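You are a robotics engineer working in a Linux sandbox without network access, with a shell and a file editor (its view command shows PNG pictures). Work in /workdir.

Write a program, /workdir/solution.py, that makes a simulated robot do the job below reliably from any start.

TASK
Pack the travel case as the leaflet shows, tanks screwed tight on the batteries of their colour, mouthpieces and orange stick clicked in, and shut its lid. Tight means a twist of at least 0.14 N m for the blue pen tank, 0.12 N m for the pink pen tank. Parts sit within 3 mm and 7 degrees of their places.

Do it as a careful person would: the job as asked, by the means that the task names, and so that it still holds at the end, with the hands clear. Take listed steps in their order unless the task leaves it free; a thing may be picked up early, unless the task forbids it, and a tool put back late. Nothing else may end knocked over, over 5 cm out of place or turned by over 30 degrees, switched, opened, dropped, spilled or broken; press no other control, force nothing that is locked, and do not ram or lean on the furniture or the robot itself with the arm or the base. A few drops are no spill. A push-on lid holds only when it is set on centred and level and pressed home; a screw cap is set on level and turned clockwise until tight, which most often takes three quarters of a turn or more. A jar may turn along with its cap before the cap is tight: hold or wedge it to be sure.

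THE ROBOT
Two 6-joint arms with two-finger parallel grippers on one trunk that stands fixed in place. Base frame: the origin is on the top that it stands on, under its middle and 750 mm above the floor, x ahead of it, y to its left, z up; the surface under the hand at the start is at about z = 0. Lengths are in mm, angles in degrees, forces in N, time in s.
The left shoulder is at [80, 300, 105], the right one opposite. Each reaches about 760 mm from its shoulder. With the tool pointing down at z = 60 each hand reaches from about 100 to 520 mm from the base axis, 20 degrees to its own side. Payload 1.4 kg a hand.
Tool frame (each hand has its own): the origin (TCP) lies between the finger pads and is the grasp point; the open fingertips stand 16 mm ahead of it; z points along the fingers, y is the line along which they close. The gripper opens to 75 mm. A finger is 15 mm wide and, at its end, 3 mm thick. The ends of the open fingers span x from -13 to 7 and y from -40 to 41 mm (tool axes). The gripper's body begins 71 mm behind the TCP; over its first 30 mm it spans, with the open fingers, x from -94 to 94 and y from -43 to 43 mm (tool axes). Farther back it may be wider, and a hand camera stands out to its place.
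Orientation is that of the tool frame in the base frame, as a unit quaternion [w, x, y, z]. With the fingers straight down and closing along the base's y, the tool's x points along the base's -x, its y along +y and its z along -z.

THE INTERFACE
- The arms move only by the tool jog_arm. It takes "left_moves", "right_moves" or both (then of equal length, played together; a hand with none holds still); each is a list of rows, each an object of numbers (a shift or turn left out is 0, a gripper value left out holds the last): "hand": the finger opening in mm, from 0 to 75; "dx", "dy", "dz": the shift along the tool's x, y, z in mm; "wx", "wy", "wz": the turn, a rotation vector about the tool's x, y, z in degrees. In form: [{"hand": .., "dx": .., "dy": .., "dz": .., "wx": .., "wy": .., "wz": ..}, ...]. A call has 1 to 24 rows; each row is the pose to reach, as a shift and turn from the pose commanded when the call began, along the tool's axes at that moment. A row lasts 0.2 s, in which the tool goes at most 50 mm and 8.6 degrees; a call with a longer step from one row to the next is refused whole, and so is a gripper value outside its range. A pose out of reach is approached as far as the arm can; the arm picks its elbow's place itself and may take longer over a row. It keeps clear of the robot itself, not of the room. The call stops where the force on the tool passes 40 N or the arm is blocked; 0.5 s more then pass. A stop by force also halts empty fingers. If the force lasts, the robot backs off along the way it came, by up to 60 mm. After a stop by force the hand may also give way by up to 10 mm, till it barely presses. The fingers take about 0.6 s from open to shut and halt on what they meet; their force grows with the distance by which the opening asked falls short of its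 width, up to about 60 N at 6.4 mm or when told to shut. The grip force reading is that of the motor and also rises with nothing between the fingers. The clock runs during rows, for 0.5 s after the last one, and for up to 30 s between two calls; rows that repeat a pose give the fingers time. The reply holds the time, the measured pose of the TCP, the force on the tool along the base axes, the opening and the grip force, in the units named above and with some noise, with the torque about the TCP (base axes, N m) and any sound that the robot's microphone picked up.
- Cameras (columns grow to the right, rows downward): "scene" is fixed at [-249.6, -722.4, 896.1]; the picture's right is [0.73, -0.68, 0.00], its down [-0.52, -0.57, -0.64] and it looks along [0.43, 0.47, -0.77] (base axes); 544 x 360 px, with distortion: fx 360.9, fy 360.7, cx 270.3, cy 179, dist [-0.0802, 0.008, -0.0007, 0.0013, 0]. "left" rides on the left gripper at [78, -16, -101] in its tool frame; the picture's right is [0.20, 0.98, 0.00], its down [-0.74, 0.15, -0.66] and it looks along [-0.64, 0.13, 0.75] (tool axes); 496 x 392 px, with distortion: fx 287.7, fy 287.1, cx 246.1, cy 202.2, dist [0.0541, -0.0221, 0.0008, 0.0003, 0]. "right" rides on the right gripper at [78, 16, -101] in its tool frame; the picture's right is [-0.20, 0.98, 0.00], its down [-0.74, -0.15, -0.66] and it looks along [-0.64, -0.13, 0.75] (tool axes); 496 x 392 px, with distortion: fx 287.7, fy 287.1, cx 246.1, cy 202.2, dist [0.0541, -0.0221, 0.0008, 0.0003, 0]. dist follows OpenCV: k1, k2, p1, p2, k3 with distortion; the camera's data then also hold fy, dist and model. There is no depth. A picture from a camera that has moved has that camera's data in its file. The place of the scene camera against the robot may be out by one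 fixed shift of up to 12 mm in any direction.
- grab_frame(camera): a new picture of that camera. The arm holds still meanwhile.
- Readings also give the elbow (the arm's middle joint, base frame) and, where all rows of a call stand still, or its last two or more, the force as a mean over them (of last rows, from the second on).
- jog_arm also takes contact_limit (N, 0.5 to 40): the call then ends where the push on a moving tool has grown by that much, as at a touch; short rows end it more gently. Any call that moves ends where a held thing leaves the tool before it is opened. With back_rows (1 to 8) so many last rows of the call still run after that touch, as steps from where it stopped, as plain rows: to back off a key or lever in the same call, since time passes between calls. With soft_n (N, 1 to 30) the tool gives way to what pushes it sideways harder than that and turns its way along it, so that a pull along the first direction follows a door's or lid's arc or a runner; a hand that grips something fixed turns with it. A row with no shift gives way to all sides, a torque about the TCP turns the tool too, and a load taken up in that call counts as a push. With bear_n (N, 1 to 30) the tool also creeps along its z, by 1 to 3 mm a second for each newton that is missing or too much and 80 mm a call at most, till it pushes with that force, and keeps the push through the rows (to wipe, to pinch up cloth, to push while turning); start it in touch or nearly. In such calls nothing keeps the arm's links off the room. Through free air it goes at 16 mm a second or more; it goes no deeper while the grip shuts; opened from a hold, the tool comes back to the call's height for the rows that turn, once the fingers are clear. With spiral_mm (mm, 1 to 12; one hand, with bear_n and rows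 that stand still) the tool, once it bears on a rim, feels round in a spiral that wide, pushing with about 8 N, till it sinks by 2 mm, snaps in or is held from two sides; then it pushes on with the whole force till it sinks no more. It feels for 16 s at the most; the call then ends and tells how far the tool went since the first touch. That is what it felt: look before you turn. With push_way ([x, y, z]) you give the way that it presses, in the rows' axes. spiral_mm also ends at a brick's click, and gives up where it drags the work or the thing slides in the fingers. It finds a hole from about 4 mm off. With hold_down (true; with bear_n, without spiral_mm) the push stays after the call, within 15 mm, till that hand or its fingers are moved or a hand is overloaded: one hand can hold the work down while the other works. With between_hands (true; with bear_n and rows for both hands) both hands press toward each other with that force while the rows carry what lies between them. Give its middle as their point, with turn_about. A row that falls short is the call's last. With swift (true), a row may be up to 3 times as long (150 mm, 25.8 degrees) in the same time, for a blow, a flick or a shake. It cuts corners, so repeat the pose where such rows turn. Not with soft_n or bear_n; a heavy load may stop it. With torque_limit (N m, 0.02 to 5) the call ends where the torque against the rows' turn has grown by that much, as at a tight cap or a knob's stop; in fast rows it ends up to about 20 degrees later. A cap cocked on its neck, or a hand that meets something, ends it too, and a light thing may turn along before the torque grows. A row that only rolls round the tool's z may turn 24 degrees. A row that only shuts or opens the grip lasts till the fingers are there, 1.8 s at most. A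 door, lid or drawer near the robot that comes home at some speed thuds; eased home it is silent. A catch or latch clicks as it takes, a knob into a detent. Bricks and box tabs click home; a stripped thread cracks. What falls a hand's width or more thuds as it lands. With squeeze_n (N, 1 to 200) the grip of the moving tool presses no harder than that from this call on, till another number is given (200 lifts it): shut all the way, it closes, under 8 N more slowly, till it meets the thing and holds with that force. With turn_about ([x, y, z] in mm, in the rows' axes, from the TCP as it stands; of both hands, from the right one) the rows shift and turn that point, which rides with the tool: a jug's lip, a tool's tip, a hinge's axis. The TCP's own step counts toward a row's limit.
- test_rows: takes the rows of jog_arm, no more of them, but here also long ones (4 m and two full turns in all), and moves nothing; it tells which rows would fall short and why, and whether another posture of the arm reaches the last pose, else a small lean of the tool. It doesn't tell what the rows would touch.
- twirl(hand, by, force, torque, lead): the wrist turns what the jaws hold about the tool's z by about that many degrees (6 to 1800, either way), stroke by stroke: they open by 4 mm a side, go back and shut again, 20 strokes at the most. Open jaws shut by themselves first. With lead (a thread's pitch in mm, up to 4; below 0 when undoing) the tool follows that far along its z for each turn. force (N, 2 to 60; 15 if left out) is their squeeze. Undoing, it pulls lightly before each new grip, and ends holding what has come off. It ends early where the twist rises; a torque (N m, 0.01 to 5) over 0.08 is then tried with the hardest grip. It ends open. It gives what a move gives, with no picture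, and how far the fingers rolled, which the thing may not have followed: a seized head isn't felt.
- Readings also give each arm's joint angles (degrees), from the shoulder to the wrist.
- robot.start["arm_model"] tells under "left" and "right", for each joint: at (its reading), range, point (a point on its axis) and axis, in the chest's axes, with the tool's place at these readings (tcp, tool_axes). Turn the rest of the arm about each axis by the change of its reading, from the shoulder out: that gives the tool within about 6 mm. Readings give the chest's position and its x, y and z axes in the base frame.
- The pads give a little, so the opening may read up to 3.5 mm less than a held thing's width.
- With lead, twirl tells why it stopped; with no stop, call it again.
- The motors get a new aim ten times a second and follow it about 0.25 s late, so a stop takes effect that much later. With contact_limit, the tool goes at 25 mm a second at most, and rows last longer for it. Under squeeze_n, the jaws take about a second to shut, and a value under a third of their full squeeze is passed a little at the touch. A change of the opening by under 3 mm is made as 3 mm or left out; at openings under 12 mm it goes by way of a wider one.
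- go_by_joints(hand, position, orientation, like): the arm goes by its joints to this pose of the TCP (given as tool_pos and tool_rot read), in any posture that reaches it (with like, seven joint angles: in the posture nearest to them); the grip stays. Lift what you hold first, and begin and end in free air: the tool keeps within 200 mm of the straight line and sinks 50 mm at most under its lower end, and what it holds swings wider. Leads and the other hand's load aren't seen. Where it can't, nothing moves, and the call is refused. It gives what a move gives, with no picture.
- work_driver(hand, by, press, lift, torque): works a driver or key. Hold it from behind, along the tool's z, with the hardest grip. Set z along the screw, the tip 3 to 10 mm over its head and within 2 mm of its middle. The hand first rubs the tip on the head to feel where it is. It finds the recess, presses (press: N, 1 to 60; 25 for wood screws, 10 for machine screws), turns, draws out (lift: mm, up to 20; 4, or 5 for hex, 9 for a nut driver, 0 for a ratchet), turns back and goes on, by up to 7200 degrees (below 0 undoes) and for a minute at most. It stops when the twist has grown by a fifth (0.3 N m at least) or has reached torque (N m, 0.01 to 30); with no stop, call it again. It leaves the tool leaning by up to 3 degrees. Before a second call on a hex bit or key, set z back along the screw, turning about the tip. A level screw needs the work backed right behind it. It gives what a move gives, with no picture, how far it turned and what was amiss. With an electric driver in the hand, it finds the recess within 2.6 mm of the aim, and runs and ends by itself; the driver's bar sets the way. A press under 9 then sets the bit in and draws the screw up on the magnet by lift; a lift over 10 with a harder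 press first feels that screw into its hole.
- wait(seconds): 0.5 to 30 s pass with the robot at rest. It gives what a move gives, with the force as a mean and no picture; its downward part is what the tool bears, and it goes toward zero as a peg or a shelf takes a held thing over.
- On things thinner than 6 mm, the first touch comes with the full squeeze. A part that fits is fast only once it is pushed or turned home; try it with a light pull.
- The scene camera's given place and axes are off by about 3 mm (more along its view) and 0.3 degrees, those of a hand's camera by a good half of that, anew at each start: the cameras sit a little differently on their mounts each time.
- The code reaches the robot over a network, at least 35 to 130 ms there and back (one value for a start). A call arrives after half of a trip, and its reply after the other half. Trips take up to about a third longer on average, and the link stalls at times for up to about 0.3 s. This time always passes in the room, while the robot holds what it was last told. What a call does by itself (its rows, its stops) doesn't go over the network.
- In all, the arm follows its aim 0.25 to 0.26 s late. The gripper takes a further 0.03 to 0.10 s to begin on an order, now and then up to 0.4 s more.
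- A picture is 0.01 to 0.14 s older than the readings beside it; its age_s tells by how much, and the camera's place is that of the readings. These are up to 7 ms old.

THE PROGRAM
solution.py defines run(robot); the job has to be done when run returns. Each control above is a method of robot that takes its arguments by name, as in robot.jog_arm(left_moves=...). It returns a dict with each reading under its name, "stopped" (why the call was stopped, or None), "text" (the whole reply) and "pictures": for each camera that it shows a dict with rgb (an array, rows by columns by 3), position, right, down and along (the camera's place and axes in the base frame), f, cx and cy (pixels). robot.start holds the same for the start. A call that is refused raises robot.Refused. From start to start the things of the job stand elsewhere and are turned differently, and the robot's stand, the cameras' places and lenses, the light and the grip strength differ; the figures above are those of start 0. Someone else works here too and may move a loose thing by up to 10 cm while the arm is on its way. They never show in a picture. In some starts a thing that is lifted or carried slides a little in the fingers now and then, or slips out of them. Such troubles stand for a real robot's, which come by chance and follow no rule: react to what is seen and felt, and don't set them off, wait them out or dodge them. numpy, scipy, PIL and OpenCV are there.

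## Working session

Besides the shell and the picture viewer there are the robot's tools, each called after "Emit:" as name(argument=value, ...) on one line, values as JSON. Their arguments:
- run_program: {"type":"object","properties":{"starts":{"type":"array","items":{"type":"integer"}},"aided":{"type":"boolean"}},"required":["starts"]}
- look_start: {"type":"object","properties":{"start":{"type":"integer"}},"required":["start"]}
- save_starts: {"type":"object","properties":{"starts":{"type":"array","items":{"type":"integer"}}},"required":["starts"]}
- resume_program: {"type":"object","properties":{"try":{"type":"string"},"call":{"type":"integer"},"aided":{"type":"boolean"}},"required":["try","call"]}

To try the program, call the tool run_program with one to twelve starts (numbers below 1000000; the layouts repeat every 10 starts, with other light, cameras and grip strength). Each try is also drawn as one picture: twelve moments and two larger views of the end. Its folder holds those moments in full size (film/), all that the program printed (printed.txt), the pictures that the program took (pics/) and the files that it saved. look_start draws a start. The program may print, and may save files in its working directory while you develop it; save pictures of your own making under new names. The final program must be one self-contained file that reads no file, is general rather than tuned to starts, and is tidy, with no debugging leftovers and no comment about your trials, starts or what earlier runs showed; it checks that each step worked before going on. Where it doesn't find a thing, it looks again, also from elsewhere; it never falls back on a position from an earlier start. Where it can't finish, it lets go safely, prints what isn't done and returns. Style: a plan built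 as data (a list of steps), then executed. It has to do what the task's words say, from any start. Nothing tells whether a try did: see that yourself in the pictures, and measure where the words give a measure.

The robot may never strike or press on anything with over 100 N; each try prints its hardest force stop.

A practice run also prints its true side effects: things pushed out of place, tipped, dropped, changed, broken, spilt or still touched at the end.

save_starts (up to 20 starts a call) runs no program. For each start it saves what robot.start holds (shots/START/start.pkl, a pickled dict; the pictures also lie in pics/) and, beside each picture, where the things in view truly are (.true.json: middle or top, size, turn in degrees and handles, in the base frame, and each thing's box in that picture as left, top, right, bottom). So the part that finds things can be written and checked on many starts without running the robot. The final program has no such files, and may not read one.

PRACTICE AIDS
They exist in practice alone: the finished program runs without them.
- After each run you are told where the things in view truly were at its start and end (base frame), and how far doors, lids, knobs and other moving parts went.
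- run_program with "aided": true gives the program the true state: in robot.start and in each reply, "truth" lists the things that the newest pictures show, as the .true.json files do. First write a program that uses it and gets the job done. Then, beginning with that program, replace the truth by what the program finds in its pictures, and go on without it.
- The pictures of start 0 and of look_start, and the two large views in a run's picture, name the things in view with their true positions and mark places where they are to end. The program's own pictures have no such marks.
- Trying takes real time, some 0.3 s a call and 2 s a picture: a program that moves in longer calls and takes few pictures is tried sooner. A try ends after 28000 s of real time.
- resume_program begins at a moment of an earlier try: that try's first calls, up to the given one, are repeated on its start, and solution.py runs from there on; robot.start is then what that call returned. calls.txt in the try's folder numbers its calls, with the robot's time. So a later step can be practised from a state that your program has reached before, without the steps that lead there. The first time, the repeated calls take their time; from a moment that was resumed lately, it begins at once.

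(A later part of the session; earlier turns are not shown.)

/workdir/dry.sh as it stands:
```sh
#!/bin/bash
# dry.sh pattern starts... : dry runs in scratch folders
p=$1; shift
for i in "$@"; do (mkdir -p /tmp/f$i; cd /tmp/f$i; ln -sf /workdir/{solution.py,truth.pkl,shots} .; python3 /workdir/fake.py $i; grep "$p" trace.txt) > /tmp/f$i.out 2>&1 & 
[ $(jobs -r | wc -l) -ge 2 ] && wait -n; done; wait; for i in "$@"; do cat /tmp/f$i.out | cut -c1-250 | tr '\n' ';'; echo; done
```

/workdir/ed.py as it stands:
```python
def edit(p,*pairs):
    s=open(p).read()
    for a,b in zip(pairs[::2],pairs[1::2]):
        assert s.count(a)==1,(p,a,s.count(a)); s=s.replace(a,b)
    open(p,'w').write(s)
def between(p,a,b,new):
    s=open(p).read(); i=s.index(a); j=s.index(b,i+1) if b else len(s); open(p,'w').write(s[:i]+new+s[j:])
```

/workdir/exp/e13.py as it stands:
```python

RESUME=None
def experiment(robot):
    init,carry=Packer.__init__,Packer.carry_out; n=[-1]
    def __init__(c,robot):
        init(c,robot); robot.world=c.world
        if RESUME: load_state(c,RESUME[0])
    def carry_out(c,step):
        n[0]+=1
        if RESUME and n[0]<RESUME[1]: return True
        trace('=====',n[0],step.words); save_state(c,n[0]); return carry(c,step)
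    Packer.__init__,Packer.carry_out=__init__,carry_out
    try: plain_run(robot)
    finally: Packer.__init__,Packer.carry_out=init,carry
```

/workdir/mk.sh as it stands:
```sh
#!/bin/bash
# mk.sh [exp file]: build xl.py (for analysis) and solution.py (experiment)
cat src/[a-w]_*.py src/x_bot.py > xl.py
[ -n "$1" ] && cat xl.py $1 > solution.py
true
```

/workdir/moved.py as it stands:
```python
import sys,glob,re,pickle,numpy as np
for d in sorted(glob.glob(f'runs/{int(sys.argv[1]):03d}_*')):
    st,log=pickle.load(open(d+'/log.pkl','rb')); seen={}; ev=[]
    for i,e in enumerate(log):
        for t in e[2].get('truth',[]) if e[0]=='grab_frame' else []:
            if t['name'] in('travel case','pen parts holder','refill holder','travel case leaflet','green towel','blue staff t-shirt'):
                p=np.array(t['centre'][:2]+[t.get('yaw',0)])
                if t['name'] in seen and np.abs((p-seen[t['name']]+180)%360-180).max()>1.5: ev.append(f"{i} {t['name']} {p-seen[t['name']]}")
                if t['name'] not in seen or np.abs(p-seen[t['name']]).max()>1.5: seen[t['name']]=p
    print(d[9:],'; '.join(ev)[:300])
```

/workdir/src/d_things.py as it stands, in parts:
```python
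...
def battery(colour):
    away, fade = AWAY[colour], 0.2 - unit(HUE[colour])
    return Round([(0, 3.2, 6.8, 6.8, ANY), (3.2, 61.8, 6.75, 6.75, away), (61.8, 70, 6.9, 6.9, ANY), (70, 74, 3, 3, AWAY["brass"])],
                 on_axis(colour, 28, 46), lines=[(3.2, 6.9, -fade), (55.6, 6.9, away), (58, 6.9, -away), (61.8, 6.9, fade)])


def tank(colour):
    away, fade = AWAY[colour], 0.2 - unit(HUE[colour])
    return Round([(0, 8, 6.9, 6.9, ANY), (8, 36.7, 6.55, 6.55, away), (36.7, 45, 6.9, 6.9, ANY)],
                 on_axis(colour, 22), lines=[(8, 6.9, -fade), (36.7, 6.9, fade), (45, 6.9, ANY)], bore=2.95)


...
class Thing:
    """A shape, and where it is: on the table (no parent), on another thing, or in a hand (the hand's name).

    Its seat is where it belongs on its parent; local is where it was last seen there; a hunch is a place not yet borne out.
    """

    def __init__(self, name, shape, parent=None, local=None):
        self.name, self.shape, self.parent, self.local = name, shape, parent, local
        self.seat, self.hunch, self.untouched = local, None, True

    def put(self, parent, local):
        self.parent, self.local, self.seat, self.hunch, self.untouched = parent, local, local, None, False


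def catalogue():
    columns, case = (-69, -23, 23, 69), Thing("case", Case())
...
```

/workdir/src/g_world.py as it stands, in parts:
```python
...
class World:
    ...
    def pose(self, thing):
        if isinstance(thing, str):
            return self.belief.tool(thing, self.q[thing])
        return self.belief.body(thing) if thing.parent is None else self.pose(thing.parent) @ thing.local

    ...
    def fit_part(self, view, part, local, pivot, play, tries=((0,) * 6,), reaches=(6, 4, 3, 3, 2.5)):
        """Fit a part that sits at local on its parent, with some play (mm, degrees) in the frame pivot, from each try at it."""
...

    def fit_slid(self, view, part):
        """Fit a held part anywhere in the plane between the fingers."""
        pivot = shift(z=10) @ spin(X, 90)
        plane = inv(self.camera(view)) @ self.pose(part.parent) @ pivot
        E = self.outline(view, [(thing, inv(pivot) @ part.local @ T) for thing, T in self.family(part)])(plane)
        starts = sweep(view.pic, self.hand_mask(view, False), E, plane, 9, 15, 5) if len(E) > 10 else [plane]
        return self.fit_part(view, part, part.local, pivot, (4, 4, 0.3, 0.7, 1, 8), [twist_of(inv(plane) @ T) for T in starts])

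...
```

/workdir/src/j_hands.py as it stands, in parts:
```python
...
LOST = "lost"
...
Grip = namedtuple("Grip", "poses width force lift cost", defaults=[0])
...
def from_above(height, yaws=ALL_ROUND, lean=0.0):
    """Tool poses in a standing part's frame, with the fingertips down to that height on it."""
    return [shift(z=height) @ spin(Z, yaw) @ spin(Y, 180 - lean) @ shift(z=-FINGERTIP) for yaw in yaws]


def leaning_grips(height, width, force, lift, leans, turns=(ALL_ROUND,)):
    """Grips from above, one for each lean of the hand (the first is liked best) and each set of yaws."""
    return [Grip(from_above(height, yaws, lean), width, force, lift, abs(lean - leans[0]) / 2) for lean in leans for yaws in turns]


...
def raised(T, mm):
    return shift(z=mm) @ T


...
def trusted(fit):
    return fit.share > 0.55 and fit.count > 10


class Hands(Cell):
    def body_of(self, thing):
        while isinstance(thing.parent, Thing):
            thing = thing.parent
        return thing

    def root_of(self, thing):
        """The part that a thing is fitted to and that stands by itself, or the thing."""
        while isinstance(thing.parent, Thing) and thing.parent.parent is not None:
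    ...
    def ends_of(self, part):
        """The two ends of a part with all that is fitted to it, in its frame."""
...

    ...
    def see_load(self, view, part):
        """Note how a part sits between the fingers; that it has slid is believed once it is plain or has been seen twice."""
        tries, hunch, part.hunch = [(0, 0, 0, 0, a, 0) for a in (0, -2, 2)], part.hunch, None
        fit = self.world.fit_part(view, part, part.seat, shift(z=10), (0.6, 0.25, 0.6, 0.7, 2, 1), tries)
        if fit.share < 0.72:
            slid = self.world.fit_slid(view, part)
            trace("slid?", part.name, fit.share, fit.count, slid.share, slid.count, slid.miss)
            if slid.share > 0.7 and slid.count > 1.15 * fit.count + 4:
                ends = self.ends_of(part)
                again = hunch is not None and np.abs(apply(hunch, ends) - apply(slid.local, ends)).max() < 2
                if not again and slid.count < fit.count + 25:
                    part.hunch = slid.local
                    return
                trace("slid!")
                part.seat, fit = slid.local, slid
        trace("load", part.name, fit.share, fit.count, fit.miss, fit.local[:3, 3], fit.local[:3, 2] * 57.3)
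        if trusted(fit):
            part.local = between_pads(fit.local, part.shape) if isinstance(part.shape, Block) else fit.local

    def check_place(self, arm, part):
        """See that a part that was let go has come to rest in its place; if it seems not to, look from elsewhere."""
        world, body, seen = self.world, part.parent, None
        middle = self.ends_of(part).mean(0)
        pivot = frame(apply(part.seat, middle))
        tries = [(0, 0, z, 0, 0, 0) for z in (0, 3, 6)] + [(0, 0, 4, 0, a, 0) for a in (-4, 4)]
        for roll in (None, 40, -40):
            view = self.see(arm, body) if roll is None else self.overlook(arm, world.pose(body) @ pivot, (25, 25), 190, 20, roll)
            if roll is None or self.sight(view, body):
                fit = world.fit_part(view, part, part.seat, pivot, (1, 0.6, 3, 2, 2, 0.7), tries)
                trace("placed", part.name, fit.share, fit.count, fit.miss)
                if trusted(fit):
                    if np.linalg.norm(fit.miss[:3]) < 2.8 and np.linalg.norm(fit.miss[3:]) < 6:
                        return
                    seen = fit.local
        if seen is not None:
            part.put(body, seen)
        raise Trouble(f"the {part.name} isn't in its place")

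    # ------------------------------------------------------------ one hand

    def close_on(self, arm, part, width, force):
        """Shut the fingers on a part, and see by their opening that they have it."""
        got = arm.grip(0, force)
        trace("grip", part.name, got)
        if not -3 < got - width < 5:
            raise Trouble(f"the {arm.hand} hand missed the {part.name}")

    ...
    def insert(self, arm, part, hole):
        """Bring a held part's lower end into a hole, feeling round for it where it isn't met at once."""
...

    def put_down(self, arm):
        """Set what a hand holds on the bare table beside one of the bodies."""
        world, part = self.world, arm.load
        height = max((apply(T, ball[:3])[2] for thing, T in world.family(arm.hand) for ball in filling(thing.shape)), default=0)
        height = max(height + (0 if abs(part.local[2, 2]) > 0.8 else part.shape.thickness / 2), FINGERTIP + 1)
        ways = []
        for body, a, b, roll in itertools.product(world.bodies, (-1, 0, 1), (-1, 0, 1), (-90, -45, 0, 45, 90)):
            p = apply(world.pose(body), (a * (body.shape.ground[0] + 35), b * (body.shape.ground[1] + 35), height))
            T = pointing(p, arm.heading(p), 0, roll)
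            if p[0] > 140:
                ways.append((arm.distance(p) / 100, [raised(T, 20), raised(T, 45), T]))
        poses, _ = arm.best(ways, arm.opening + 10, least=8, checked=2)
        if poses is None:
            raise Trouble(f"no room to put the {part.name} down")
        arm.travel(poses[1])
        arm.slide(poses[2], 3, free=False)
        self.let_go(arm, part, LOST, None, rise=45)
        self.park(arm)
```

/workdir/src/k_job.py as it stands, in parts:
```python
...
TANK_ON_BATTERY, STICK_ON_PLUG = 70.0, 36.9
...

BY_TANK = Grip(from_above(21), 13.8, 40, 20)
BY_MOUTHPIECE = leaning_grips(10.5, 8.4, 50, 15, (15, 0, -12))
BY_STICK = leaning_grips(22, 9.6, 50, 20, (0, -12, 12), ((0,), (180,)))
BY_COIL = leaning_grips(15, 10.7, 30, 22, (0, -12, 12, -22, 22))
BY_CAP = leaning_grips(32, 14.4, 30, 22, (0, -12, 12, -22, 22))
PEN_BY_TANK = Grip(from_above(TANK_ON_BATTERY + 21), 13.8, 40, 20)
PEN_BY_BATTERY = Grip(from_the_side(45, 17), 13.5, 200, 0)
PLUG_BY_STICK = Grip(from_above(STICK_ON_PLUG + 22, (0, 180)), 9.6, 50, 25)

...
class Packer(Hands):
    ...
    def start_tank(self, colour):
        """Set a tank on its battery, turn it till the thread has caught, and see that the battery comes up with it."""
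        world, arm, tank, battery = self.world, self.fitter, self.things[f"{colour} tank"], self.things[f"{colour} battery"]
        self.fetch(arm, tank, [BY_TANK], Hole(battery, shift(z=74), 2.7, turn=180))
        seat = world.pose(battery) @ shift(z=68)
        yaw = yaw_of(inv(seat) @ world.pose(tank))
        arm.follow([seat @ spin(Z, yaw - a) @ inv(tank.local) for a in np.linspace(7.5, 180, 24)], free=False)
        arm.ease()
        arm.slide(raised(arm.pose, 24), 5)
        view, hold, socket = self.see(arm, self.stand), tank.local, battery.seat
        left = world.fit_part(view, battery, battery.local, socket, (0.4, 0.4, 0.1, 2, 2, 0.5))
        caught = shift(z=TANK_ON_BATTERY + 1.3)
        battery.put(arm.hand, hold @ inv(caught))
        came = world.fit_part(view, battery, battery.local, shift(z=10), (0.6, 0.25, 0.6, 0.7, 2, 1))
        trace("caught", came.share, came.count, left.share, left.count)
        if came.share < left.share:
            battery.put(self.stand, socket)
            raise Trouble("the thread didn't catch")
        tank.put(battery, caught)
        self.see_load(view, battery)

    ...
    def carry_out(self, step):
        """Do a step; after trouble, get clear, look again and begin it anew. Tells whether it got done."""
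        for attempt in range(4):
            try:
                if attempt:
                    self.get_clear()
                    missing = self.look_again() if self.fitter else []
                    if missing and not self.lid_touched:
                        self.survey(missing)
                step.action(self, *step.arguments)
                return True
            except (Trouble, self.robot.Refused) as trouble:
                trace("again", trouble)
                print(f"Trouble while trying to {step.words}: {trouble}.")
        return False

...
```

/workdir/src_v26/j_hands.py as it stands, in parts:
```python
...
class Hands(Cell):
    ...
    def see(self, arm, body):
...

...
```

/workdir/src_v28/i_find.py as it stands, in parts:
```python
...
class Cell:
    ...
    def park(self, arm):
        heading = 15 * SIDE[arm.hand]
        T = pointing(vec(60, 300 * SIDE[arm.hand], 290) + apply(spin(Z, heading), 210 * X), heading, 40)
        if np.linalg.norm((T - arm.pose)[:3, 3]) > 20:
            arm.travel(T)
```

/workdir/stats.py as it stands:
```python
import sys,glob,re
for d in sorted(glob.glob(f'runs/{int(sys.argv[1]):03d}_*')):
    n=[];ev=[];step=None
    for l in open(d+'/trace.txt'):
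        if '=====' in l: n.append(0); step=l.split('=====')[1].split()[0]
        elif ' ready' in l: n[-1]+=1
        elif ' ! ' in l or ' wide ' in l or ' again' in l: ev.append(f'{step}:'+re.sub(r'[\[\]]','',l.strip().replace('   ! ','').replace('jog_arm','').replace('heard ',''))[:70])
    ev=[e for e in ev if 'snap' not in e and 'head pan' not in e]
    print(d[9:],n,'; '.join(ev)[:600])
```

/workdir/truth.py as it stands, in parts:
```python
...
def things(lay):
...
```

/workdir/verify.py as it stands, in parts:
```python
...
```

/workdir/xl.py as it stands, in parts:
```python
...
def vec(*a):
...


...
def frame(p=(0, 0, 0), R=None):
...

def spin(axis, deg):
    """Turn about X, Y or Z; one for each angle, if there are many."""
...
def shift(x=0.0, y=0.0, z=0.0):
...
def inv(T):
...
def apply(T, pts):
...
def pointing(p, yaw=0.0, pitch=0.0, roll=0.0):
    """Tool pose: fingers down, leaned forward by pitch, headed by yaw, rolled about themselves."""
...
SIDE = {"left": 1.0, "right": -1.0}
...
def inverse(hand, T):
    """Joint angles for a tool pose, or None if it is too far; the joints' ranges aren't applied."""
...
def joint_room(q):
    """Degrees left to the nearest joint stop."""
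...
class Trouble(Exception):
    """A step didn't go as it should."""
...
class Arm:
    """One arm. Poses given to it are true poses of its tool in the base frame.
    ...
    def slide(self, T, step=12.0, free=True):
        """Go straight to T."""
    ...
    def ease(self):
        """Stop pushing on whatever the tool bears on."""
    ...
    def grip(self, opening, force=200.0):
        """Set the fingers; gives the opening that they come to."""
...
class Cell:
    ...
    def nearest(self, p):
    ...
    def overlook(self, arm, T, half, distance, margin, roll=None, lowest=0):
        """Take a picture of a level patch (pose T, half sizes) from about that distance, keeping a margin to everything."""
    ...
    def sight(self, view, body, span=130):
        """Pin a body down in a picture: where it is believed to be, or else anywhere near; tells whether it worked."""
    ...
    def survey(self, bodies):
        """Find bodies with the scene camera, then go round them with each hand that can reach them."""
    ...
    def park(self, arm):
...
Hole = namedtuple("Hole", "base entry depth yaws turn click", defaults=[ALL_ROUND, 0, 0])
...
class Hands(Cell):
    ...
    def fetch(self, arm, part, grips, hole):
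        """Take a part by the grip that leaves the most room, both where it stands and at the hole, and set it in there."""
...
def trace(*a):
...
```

```bash
cd /workdir && rm -rf src_v33 && cp -r src src_v33 && cat > /tmp/e1.py <<'EOF'
import sys; sys.path.insert(0,'/workdir')
from ed import *
edit('src/k_job.py',
 'BY_TANK = Grip(from_above(21), 13.8, 40, 20)','BY_TANK = Grip(from_above(21), 13.8, 40, 24)',
 'leaning_grips(10.5, 8.4, 50, 15,','leaning_grips(10.5, 8.4, 50, 18,',
 'leaning_grips(22, 9.6, 50, 20,','leaning_grips(22, 9.6, 50, 22,',
 'TANK_ON_BATTERY + 21), 13.8, 40, 20)','TANK_ON_BATTERY + 21), 13.8, 40, 28)',
 '(0, 180)), 9.6, 50, 25)','(0, 180)), 9.6, 50, 28)',
 'arm.slide(raised(arm.pose, 24), 5)','arm.slide(raised(arm.pose, 28), 5)',
 '''        came = world.fit_part(view, battery, battery.local, shift(z=10), (0.6, 0.25, 0.6, 0.7, 2, 1))
        trace("caught", came.share, came.count, left.share, left.count)
        if came.share < left.share:
''','''        came = world.fit_held(view, battery)
        trace("caught", came.share, came.count, left.share, left.count)
        if came.share < left.share and world.fit_slid(view, battery).share < left.share + 0.1:
''',
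 '''        arm.ease()
        arm.slide(raised(arm.pose, 28), 5)
        view, hold, socket = self.see(arm, self.stand), tank.local, battery.seat
''','''        arm.ease()
        caught = shift(z=TANK_ON_BATTERY + 1.3)
        tank.home = battery, caught
        arm.slide(raised(arm.pose, 28), 5)
        view, hold, socket = self.see(arm, self.stand), tank.local, battery.seat
''',
 '''        caught = shift(z=TANK_ON_BATTERY + 1.3)
        battery.put(arm.hand, hold @ inv(caught))
''','''        battery.put(arm.hand, hold @ inv(caught))
''',
 '''                        self.survey(missing)
''','''                        self.survey(missing)
                    for part in [thing for thing in self.things.values() if thing.parent == LOST]:
                        self.look_for(part)
''')
edit('src/g_world.py',
 '''    def fit_slid(self, view, part):''','''    def fit_held(self, view, part):
        """Fit a held part near where it was gripped."""
        return self.fit_part(view, part, part.seat, shift(z=10), (0.6, 0.25, 0.6, 0.7, 2, 1), [(0, 0, 0, 0, a, 0) for a in (0, -2, 2)])

    def fit_slid(self, view, part):''',
 'E, plane, 9, 15, 5)','E, plane, 14, 15, 5)',
 '(4, 4, 0.3, 0.7, 1, 8)','(5, 5, 0.3, 0.7, 1, 8)')
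edit('src/j_hands.py',
 '''        tries, hunch, part.hunch = [(0, 0, 0, 0, a, 0) for a in (0, -2, 2)], part.hunch, None
        fit = self.world.fit_part(view, part, part.seat, shift(z=10), (0.6, 0.25, 0.6, 0.7, 2, 1), tries)
''','''        fit, hunch, part.hunch = self.world.fit_held(view, part), part.hunch, None
''')
between('src/j_hands.py','    def check_place(self, arm, part):','    # ------------------------------------------------------------ one hand','''    def spot(self, arm, part, rolls):
        """Fit a part at its seat, from one place after another till it is seen to be there; gives the last good fit, or None."""
        world, body, found = self.world, self.body_of(part), None
        pivot = frame(apply(part.seat, self.ends_of(part).mean(0)))
        tries = [(0, 0, z, 0, 0, 0) for z in (0, 3, 6)] + [(0, 0, 4, 0, a, 0) for a in (-4, 4)]
        for roll in rolls:
            view = self.see(arm, body) if roll is None else self.overlook(arm, world.pose(part.parent) @ pivot, (25, 25), 190, 20, roll)
            if roll is None or self.sight(view, body):
                fit = world.fit_part(view, part, part.seat, pivot, (1, 0.6, 3, 2, 2, 0.7), tries)
                trace("placed", part.name, fit.share, fit.count, fit.miss)
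                if trusted(fit):
                    found = fit
                    if seated(fit):
                        break
        return found

    def check_place(self, arm, part):
        """See that a part that was let go has come to rest in its place."""
        fit = self.spot(arm, part, (None, 40, -40))
        if fit is None or not seated(fit):
            if fit is not None:
                part.put(part.parent, fit.local)
            raise Trouble(f"the {part.name} isn't in its place")

''')
edit('src/j_hands.py',
 '''class Hands(Cell):''','''def seated(fit):
    return np.linalg.norm(fit.miss[:3]) < 2.8 and np.linalg.norm(fit.miss[3:]) < 6


class Hands(Cell):''',
 '''    def put_down(self, arm):''','''    def look_for(self, part):
        """See whether a part that has slipped from the fingers has dropped back to where it was taken from."""
        part.put(*part.home)
        arm = self.nearest(self.world.pose(part)[:3, 3])
        if self.spot(arm, part, (0, 40, -40)) is None:
            part.put(LOST, None)
        self.park(arm)

    def put_down(self, arm):''')
edit('src/d_things.py',
 '''    Its seat is where it belongs on its parent; local is where it was last seen there; a hunch is a place not yet borne out.
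''','''    Its seat is where it belongs on its parent; local is where it was last seen there; a hunch is a place not yet borne out.
    Its home is the last thing that it sat on, and its seat there.
''',
 '''        self.seat, self.hunch, self.untouched = local, None, True
''','''        self.seat, self.home, self.hunch, self.untouched = local, (parent, local), None, True
''',
 '''parent, local, local, None, False
''','''parent, local, local, None, False
        if isinstance(parent, Thing):
            self.home = parent, local
''')
EOF
python3 /tmp/e1.py && grep -n "def sweep" -A32 src/b_vis.py && ./mk.sh exp/e13.py && ./dry.sh " again" 0 2
```

```text
148:def sweep(pic, hidden, E, pose, mm, deg, count=3):
149-    """Poses, up to so far from pose in its own plane, at which the picture best bears the edges out."""
150-    E = E[::1 + len(E) // 250]
151-    _, n = edge_normals(pic, moved(pose, E))
152-    step = max(2.5 * np.median(apply(pose, E[:, :3])[:, 2]) / pic.f[0], mm / 14)
153-    grid = np.arange(-mm, mm + step / 2, step)
154-    moves = np.array([(x, y, yaw) for yaw in np.linspace(-deg, deg, 1 + 2 * round(deg / 2.5)) for x in grid for y in grid])
155-    poses = spin(Z, moves[:, 2])
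156-    poses[:, :2, 3] = moves[:, :2]
157-    uv = pic.pixels(apply(pose @ poses, E[:, :3]))
158-    soft = cv2.GaussianBlur(pic.rgb, (0, 0), 1.2)
159-    inner, outer = pic.sample(uv - 2 * n, soft), pic.sample(uv + 2 * n, soft)
160-    size = np.linalg.norm(E[:, 9:12], axis=1)
161-    slope = np.where(size > 0, np.sum((outer - inner) * E[:, 9:12], 2) / np.maximum(size, 1e-9), np.linalg.norm(outer - inner, axis=2))
162-    support = np.clip(slope / (np.maximum(inner, outer).max(2) + 15) / 0.15, 0, 1) * (pic.sample(uv, hidden) < 0.5)
163-    score, found = support.mean(1), []
164-    for _ in range(count):
165-        found.append(pose @ poses[score.argmax()])
166-        score[np.abs(moves[:, :2] - moves[score.argmax(), :2]).max(1) < 2.5 * step] = 0
167-    return found
168-
169-
170-def loose(*sigmas):
171-    return np.diag(1.0 / np.square(np.asarray(sigmas, float)))
172-
173-
174-EDGE_NOISE = 0.7
The case is packed and shut.;0 cpu 61 [] ['lid 22.51 left [-1 30 0 1]'];
The case is packed and shut.;2 cpu 54 [] ['tip right 23.52', 'lid 21.72 right [-1 34 0 1]'];
```

```bash
cd /workdir && cat > /tmp/e2.py <<'EOF'
import sys; sys.path.insert(0,'/workdir')
from ed import *
edit('src/k_job.py',
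 '''        self.fetch(arm, tank, [BY_TANK], Hole(battery, shift(z=74), 2.7, turn=180))
''','''        if tank.parent is battery:
            return
        self.fetch(arm, tank, [BY_TANK], Hole(battery, shift(z=74), 2.7, turn=180))
''')
EOF
python3 /tmp/e2.py
cat exp/e13.py > exp/e16.py; cat >> exp/e16.py <<'EOF'

# test of the recovery: let go of some parts early in their lift
DROP={'blue tank':[0,1],'blue battery':[1],'pink mouthpiece':[0],'car plug':[0],'stick':[0],'wall plug':[0],'coil 2':[0],'green refill':[0]}; SEEN={}
def _slide(self,T,step=12.0,free=True,_f=Arm.slide):
    part=self.load
    if part is not None and step==5 and (T-self.pose)[2,3]>14:
        k=SEEN[part.name]=SEEN.get(part.name,-1)+1
        if k in DROP.get(part.name,[]):
            _f(self,raised(self.pose,4),5); self.grip(self.opening+8); _f(self,raised(self.pose,34),8); self.grip(0); trace('DROPPED',part.name)
            raise Trouble('test drop')
    return _f(self,T,step,free)
Arm.slide=_slide
EOF
./mk.sh exp/e16.py && ./dry.sh " again" 0
```

```text
Trouble while trying to start the blue tank on its battery: test drop.;Trouble while trying to start the blue tank on its battery: test drop.;Trouble while trying to click the pink pen's mouthpiece in: test drop.;Trouble while trying to pack the car plug: test drop.;Trouble while trying to click the stick into the wall plug: test drop.;Trouble while trying to pack the wall plug: test drop.;Trouble while trying to pack the wall plug: no free way for the left hand.;Trouble while trying to pack the wall plug: no free way for the left hand.;Trouble while trying to pack the wall plug: no free way for the left hand.;Trouble while letting go: no free way for the left hand.;Not done: pack the wall plug; pack coil 1; pack coil 2; pack coil 3; pack coil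 4; pack the brown refill; pack the green refill; pack the yellow refill; pack the red refill; shut the lid.;0 cpu 40 [] [];63 again test drop;104 again test drop;325 again test drop;491 again test drop;550 again test drop;605 again test drop;611 again no free way for the left hand;617 again no free way for the left hand;623 again no free way for the left hand;
```

```bash
cd /tmp/f0 && grep -n "no way\|DROPPED" trace.txt | cut -c1-330 | tail -5
```

```text
762:605 DROPPED wall plug
770:611 no way [70.05 24.66 75.72 79.40 89.97 -22.16] [-15.00 -27.70 91.09 76.61 90.00 0.00] [22.24 43.14 63.38 82.92 101.68 94.37 77.50 51.35 21.22 -9.89 -30.07 -18.07]
778:617 no way [70.06 24.69 75.79 79.33 90.04 -22.12] [-15.00 -27.70 91.09 76.61 90.00 0.00] [21.76 42.70 62.99 82.57 101.38 93.97 77.13 51.05 20.99 -10.05 -30.11 -18.07]
786:623 no way [70.07 24.72 75.87 79.27 90.10 -22.08] [-15.00 -27.70 91.09 76.61 90.00 0.00] [21.27 42.26 62.59 82.22 101.07 93.56 76.77 50.74 20.76 -10.21 -30.15 -18.07]
794:629 no way [70.09 24.75 75.95 79.20 90.16 -22.05] [-15.00 -27.70 91.09 76.61 90.00 0.00] [20.79 41.83 62.20 81.87 100.77 93.16 76.41 50.44 20.52 -10.37 -30.19 -18.07]
```

```bash
cd /workdir && cat > t.py <<'EOF'
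from xl import *
for z,p in ((290,40),(320,45),(340,50),(360,55),(360,60),(380,70)):
    T=pointing(vec(60,300,z)+apply(spin(Z,15),210*X),15,p); q=inverse('left',T); print(z,p,q,joint_room(q),'pen end z',apply(T,(0,0,108))[2])
EOF
python3 t.py
```

```text
290 40 [-15.   -27.7   91.09  76.61  90.     0.  ] 11.386837165062701 pen end z 207.26720014315038
320 45 [-15.   -27.77  85.28  77.49  90.     0.  ] 10.50568317544456 pen end z 243.63246763185288
340 50 [-15.   -29.16  83.2   75.96  90.     0.  ] 12.03896223612739 pen end z 270.57893815385376
360 55 [-15.   -30.42  81.33  74.09  90.     0.  ] 13.910057742198447 pen end z 298.053744874087
360 60 [-15.   -35.3   87.47  67.83  90.     0.  ] 20.171460581961227 pen end z 306.0
380 70 [-15.   -41.27  92.57  58.7   90.     0.  ] 29.295842654131178 pen end z 343.06182452082777
```

```bash
cd /workdir && cat > /tmp/e2.py <<'EOF'
import sys; sys.path.insert(0,'/workdir')
from ed import *
edit('src/i_find.py',
 '''        heading = 15 * SIDE[arm.hand]
        T = pointing(vec(60, 300 * SIDE[arm.hand], 290) + apply(spin(Z, heading), 210 * X), heading, 40)
''','''        heading, (z, pitch) = 15 * SIDE[arm.hand], (360, 58) if arm.load else (290, 40)
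        T = pointing(vec(60, 300 * SIDE[arm.hand], z) + apply(spin(Z, heading), 210 * X), heading, pitch)
''')
edit('exp/e16.py',"self.grip(0); trace('DROPPED'","setattr(REC[0].r,'width',0) if hasattr(REC[0].r,'T') else 0; self.grip(0); trace('DROPPED'")
EOF
python3 /tmp/e2.py
./mk.sh exp/e16.py && ./dry.sh " again\|DROPP" 0 2 | sed 's/Trouble while trying to[^;]*;//g'
```

```text
The case is packed and shut.;0 cpu 88 [] ['lid 22.51 left [-1 30 0 1]'];63 DROPPED blue tank;63 again test drop;107 DROPPED blue tank;107 again test drop;349 DROPPED pink mouthpiece;349 again test drop;531 DROPPED car plug;531 again test drop;604 DROPPED stick;604 again test drop;668 DROPPED wall plug;668 again test drop;796 DROPPED coil 2;796 again test drop;949 DROPPED green refill;949 again test drop;
The case is packed and shut.;2 cpu 72 [] ['tip right 23.52', 'lid 21.72 right [-1 34 0 1]'];62 DROPPED blue tank;62 again test drop;104 DROPPED blue tank;104 again test drop;347 DROPPED pink mouthpiece;347 again test drop;518 DROPPED car plug;518 again test drop;586 DROPPED stick;586 again test drop;660 DROPPED wall plug;660 again test drop;793 DROPPED coil 2;793 again test drop;954 DROPPED green refill;954 again test drop;
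```

Emit:
run_program(starts=[70,72], aided=true)

```text
start 70: the program ran to its end; ended at 1803 s after 1116 calls; force stops 0; side effects: none; picture: runs/034_start70/film.png
truly, at the start (base frame, mm): travel case middle [213.0, -240.0, 11.0], turned -87.0 degrees; blue pen battery middle [207.0, 108.0, 41.0], turned -92.0 degrees; pink pen battery middle [205.0, 58.0, 41.0], turned -92.0 degrees; white wall plug middle [192.0, -17.0, 27.0], turned 178.0 degrees; short car plug middle [132.0, -492.0, 21.0], turned -178.0 degrees; tobacco refill middle [231.0, -511.0, 27.0], turned -88.0 degrees; brass pen coil middle [179.0, -421.0, 18.0], turned -88.0 degrees; menthol refill middle [227.0, -420.0, 27.0], turned -88.0 degrees; brass pen coil middle [180.0, -467.0, 18.0], turned -88.0 degrees; vanilla refill middle [229.0, -465.0, 27.0], turned -88.0 degrees; brass pen coil middle [182.0, -513.0, 18.0], turned -88.0 degrees; cherry refill middle [233.0, -557.0, 27.0], turned -88.0 degrees; brass pen coil middle [184.0, -559.0, 18.0], turned -88.0 degrees; blue pen tank middle [158.0, 60.0, 31.0], turned -92.0 degrees; black mouthpiece middle [112.0, 111.0, 24.0], turned -92.0 degrees; pink pen tank middle [160.0, 110.0, 31.0], turned -92.0 degrees
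truly, at the end (base frame, mm): travel case middle [213.0, -240.0, 11.0], turned -87.0 degrees; white wall plug middle [228.0, -162.0, 23.0], turned -45.0 degrees; orange charging stick middle [230.0, -194.0, 23.0], turned -25.0 degrees; blue staff t-shirt middle [234.0, 350.0, 41.0], its own corners (two of the hem, then the upper outer ends) [[232.0, 481.0, 4.0], [257.0, 331.0, 2.0], [127.0, 446.0, 1.0], [298.0, 434.0, 1.0]], the middle of its top edge [208.0, 220.0, 7.0], 13% lying open; travel case lid middle [213.0, -240.0, 48.0], turned to -0.0 degrees (shut 0.0, open 112.0); refill holder middle [182.0, -490.0, 7.0], turned -88.0 degrees; travel case leaflet middle [514.0, 103.0, 133.0], turned -94.0 degrees; green towel middle [513.0, -532.0, 22.0], its own corners [[531.0, -416.0, 1.0], [486.0, -510.0, 1.0], [531.0, -682.0, 1.0], [633.0, -566.0, 1.0]], 22% lying open; pen parts holder middle [159.0, 39.0, 10.0], turned -92.0 degrees
truly, parts that move: travel case lid turns from 0 (shut) to 112 (open) degrees: 112 at the start, -0 to 112 on the way, -0 at the end
Trouble while trying to start the blue tank on its battery: test drop.
Trouble while trying to start the blue tank on its battery: test drop.
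Trouble while trying to click the pink pen's mouthpiece in: test drop.
Trouble while trying to pack the car plug: test drop.
Trouble while trying to click the stick into the wall plug: test drop.
Trouble while trying to pack the wall plug: test drop.
Trouble while trying to pack coil 2: test drop.
Trouble while trying to pack the green refill: test drop.
The case is packed and shut.

start 72: the program ran to its end; ended at 1777 s after 1138 calls; force stops 0; side effects: none; picture: runs/034_start72/film.png
truly, at the start (base frame, mm): travel case middle [195.0, 41.0, 11.0], turned 97.0 degrees; blue pen battery middle [181.0, -315.0, 41.0], turned 96.0 degrees; pink pen battery middle [176.0, -266.0, 41.0], turned 96.0 degrees; white wall plug middle [177.0, -190.0, 27.0], turned 6.0 degrees; short car plug middle [279.0, 288.0, 21.0], turned -5.0 degrees; tobacco refill middle [183.0, 319.0, 27.0], turned 85.0 degrees; brass pen coil middle [224.0, 223.0, 18.0], turned 85.0 degrees; menthol refill middle [176.0, 227.0, 27.0], turned 85.0 degrees; brass pen coil middle [228.0, 269.0, 18.0], turned 85.0 degrees; vanilla refill middle [179.0, 273.0, 27.0], turned 85.0 degrees; brass pen coil middle [232.0, 315.0, 18.0], turned 85.0 degrees; cherry refill middle [187.0, 365.0, 27.0], turned 85.0 degrees; brass pen coil middle [236.0, 361.0, 18.0], turned 85.0 degrees; blue pen tank middle [222.0, -260.0, 31.0], turned 96.0 degrees; black mouthpiece middle [276.0, -305.0, 24.0], turned 96.0 degrees; pink pen tank middle [228.0, -310.0, 31.0], turned 96.0 degrees
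truly, at the end (base frame, mm): travel case middle [195.0, 41.0, 11.0], turned 97.0 degrees; refill holder middle [230.0, 292.0, 7.0], turned 85.0 degrees; pen parts holder middle [218.0, -240.0, 10.0], turned 96.0 degrees; blue staff t-shirt middle [166.0, -550.0, 41.0], its own corners (two of the hem, then the upper outer ends) [[168.0, -681.0, 4.0], [143.0, -531.0, 2.0], [273.0, -646.0, 1.0], [102.0, -634.0, 1.0]], the middle of its top edge [192.0, -420.0, 7.0], 13% lying open; travel case lid middle [196.0, 41.0, 48.0], turned to -0.0 degrees (shut 0.0, open 112.0)
truly, parts that move: travel case lid turns from 0 (shut) to 112 (open) degrees: -0 at the start, -0 to -0 on the way, -0 at the end
Trouble while trying to start the blue tank on its battery: test drop.
Trouble while trying to start the blue tank on its battery: test drop.
Trouble while trying to click the pink pen's mouthpiece in: test drop.
Trouble while trying to pack the car plug: test drop.
Trouble while trying to click the stick into the wall plug: test drop.
Trouble while trying to pack the wall plug: test drop.
Trouble while trying to pack coil 2: test drop.
Trouble while trying to pack the green refill: test drop.
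The case is packed and shut.
```

```bash
cd /workdir && ./mk.sh exp/e13.py && cat stats.py verify.py moved.py slides.py | wc -l
```

```text
67
```

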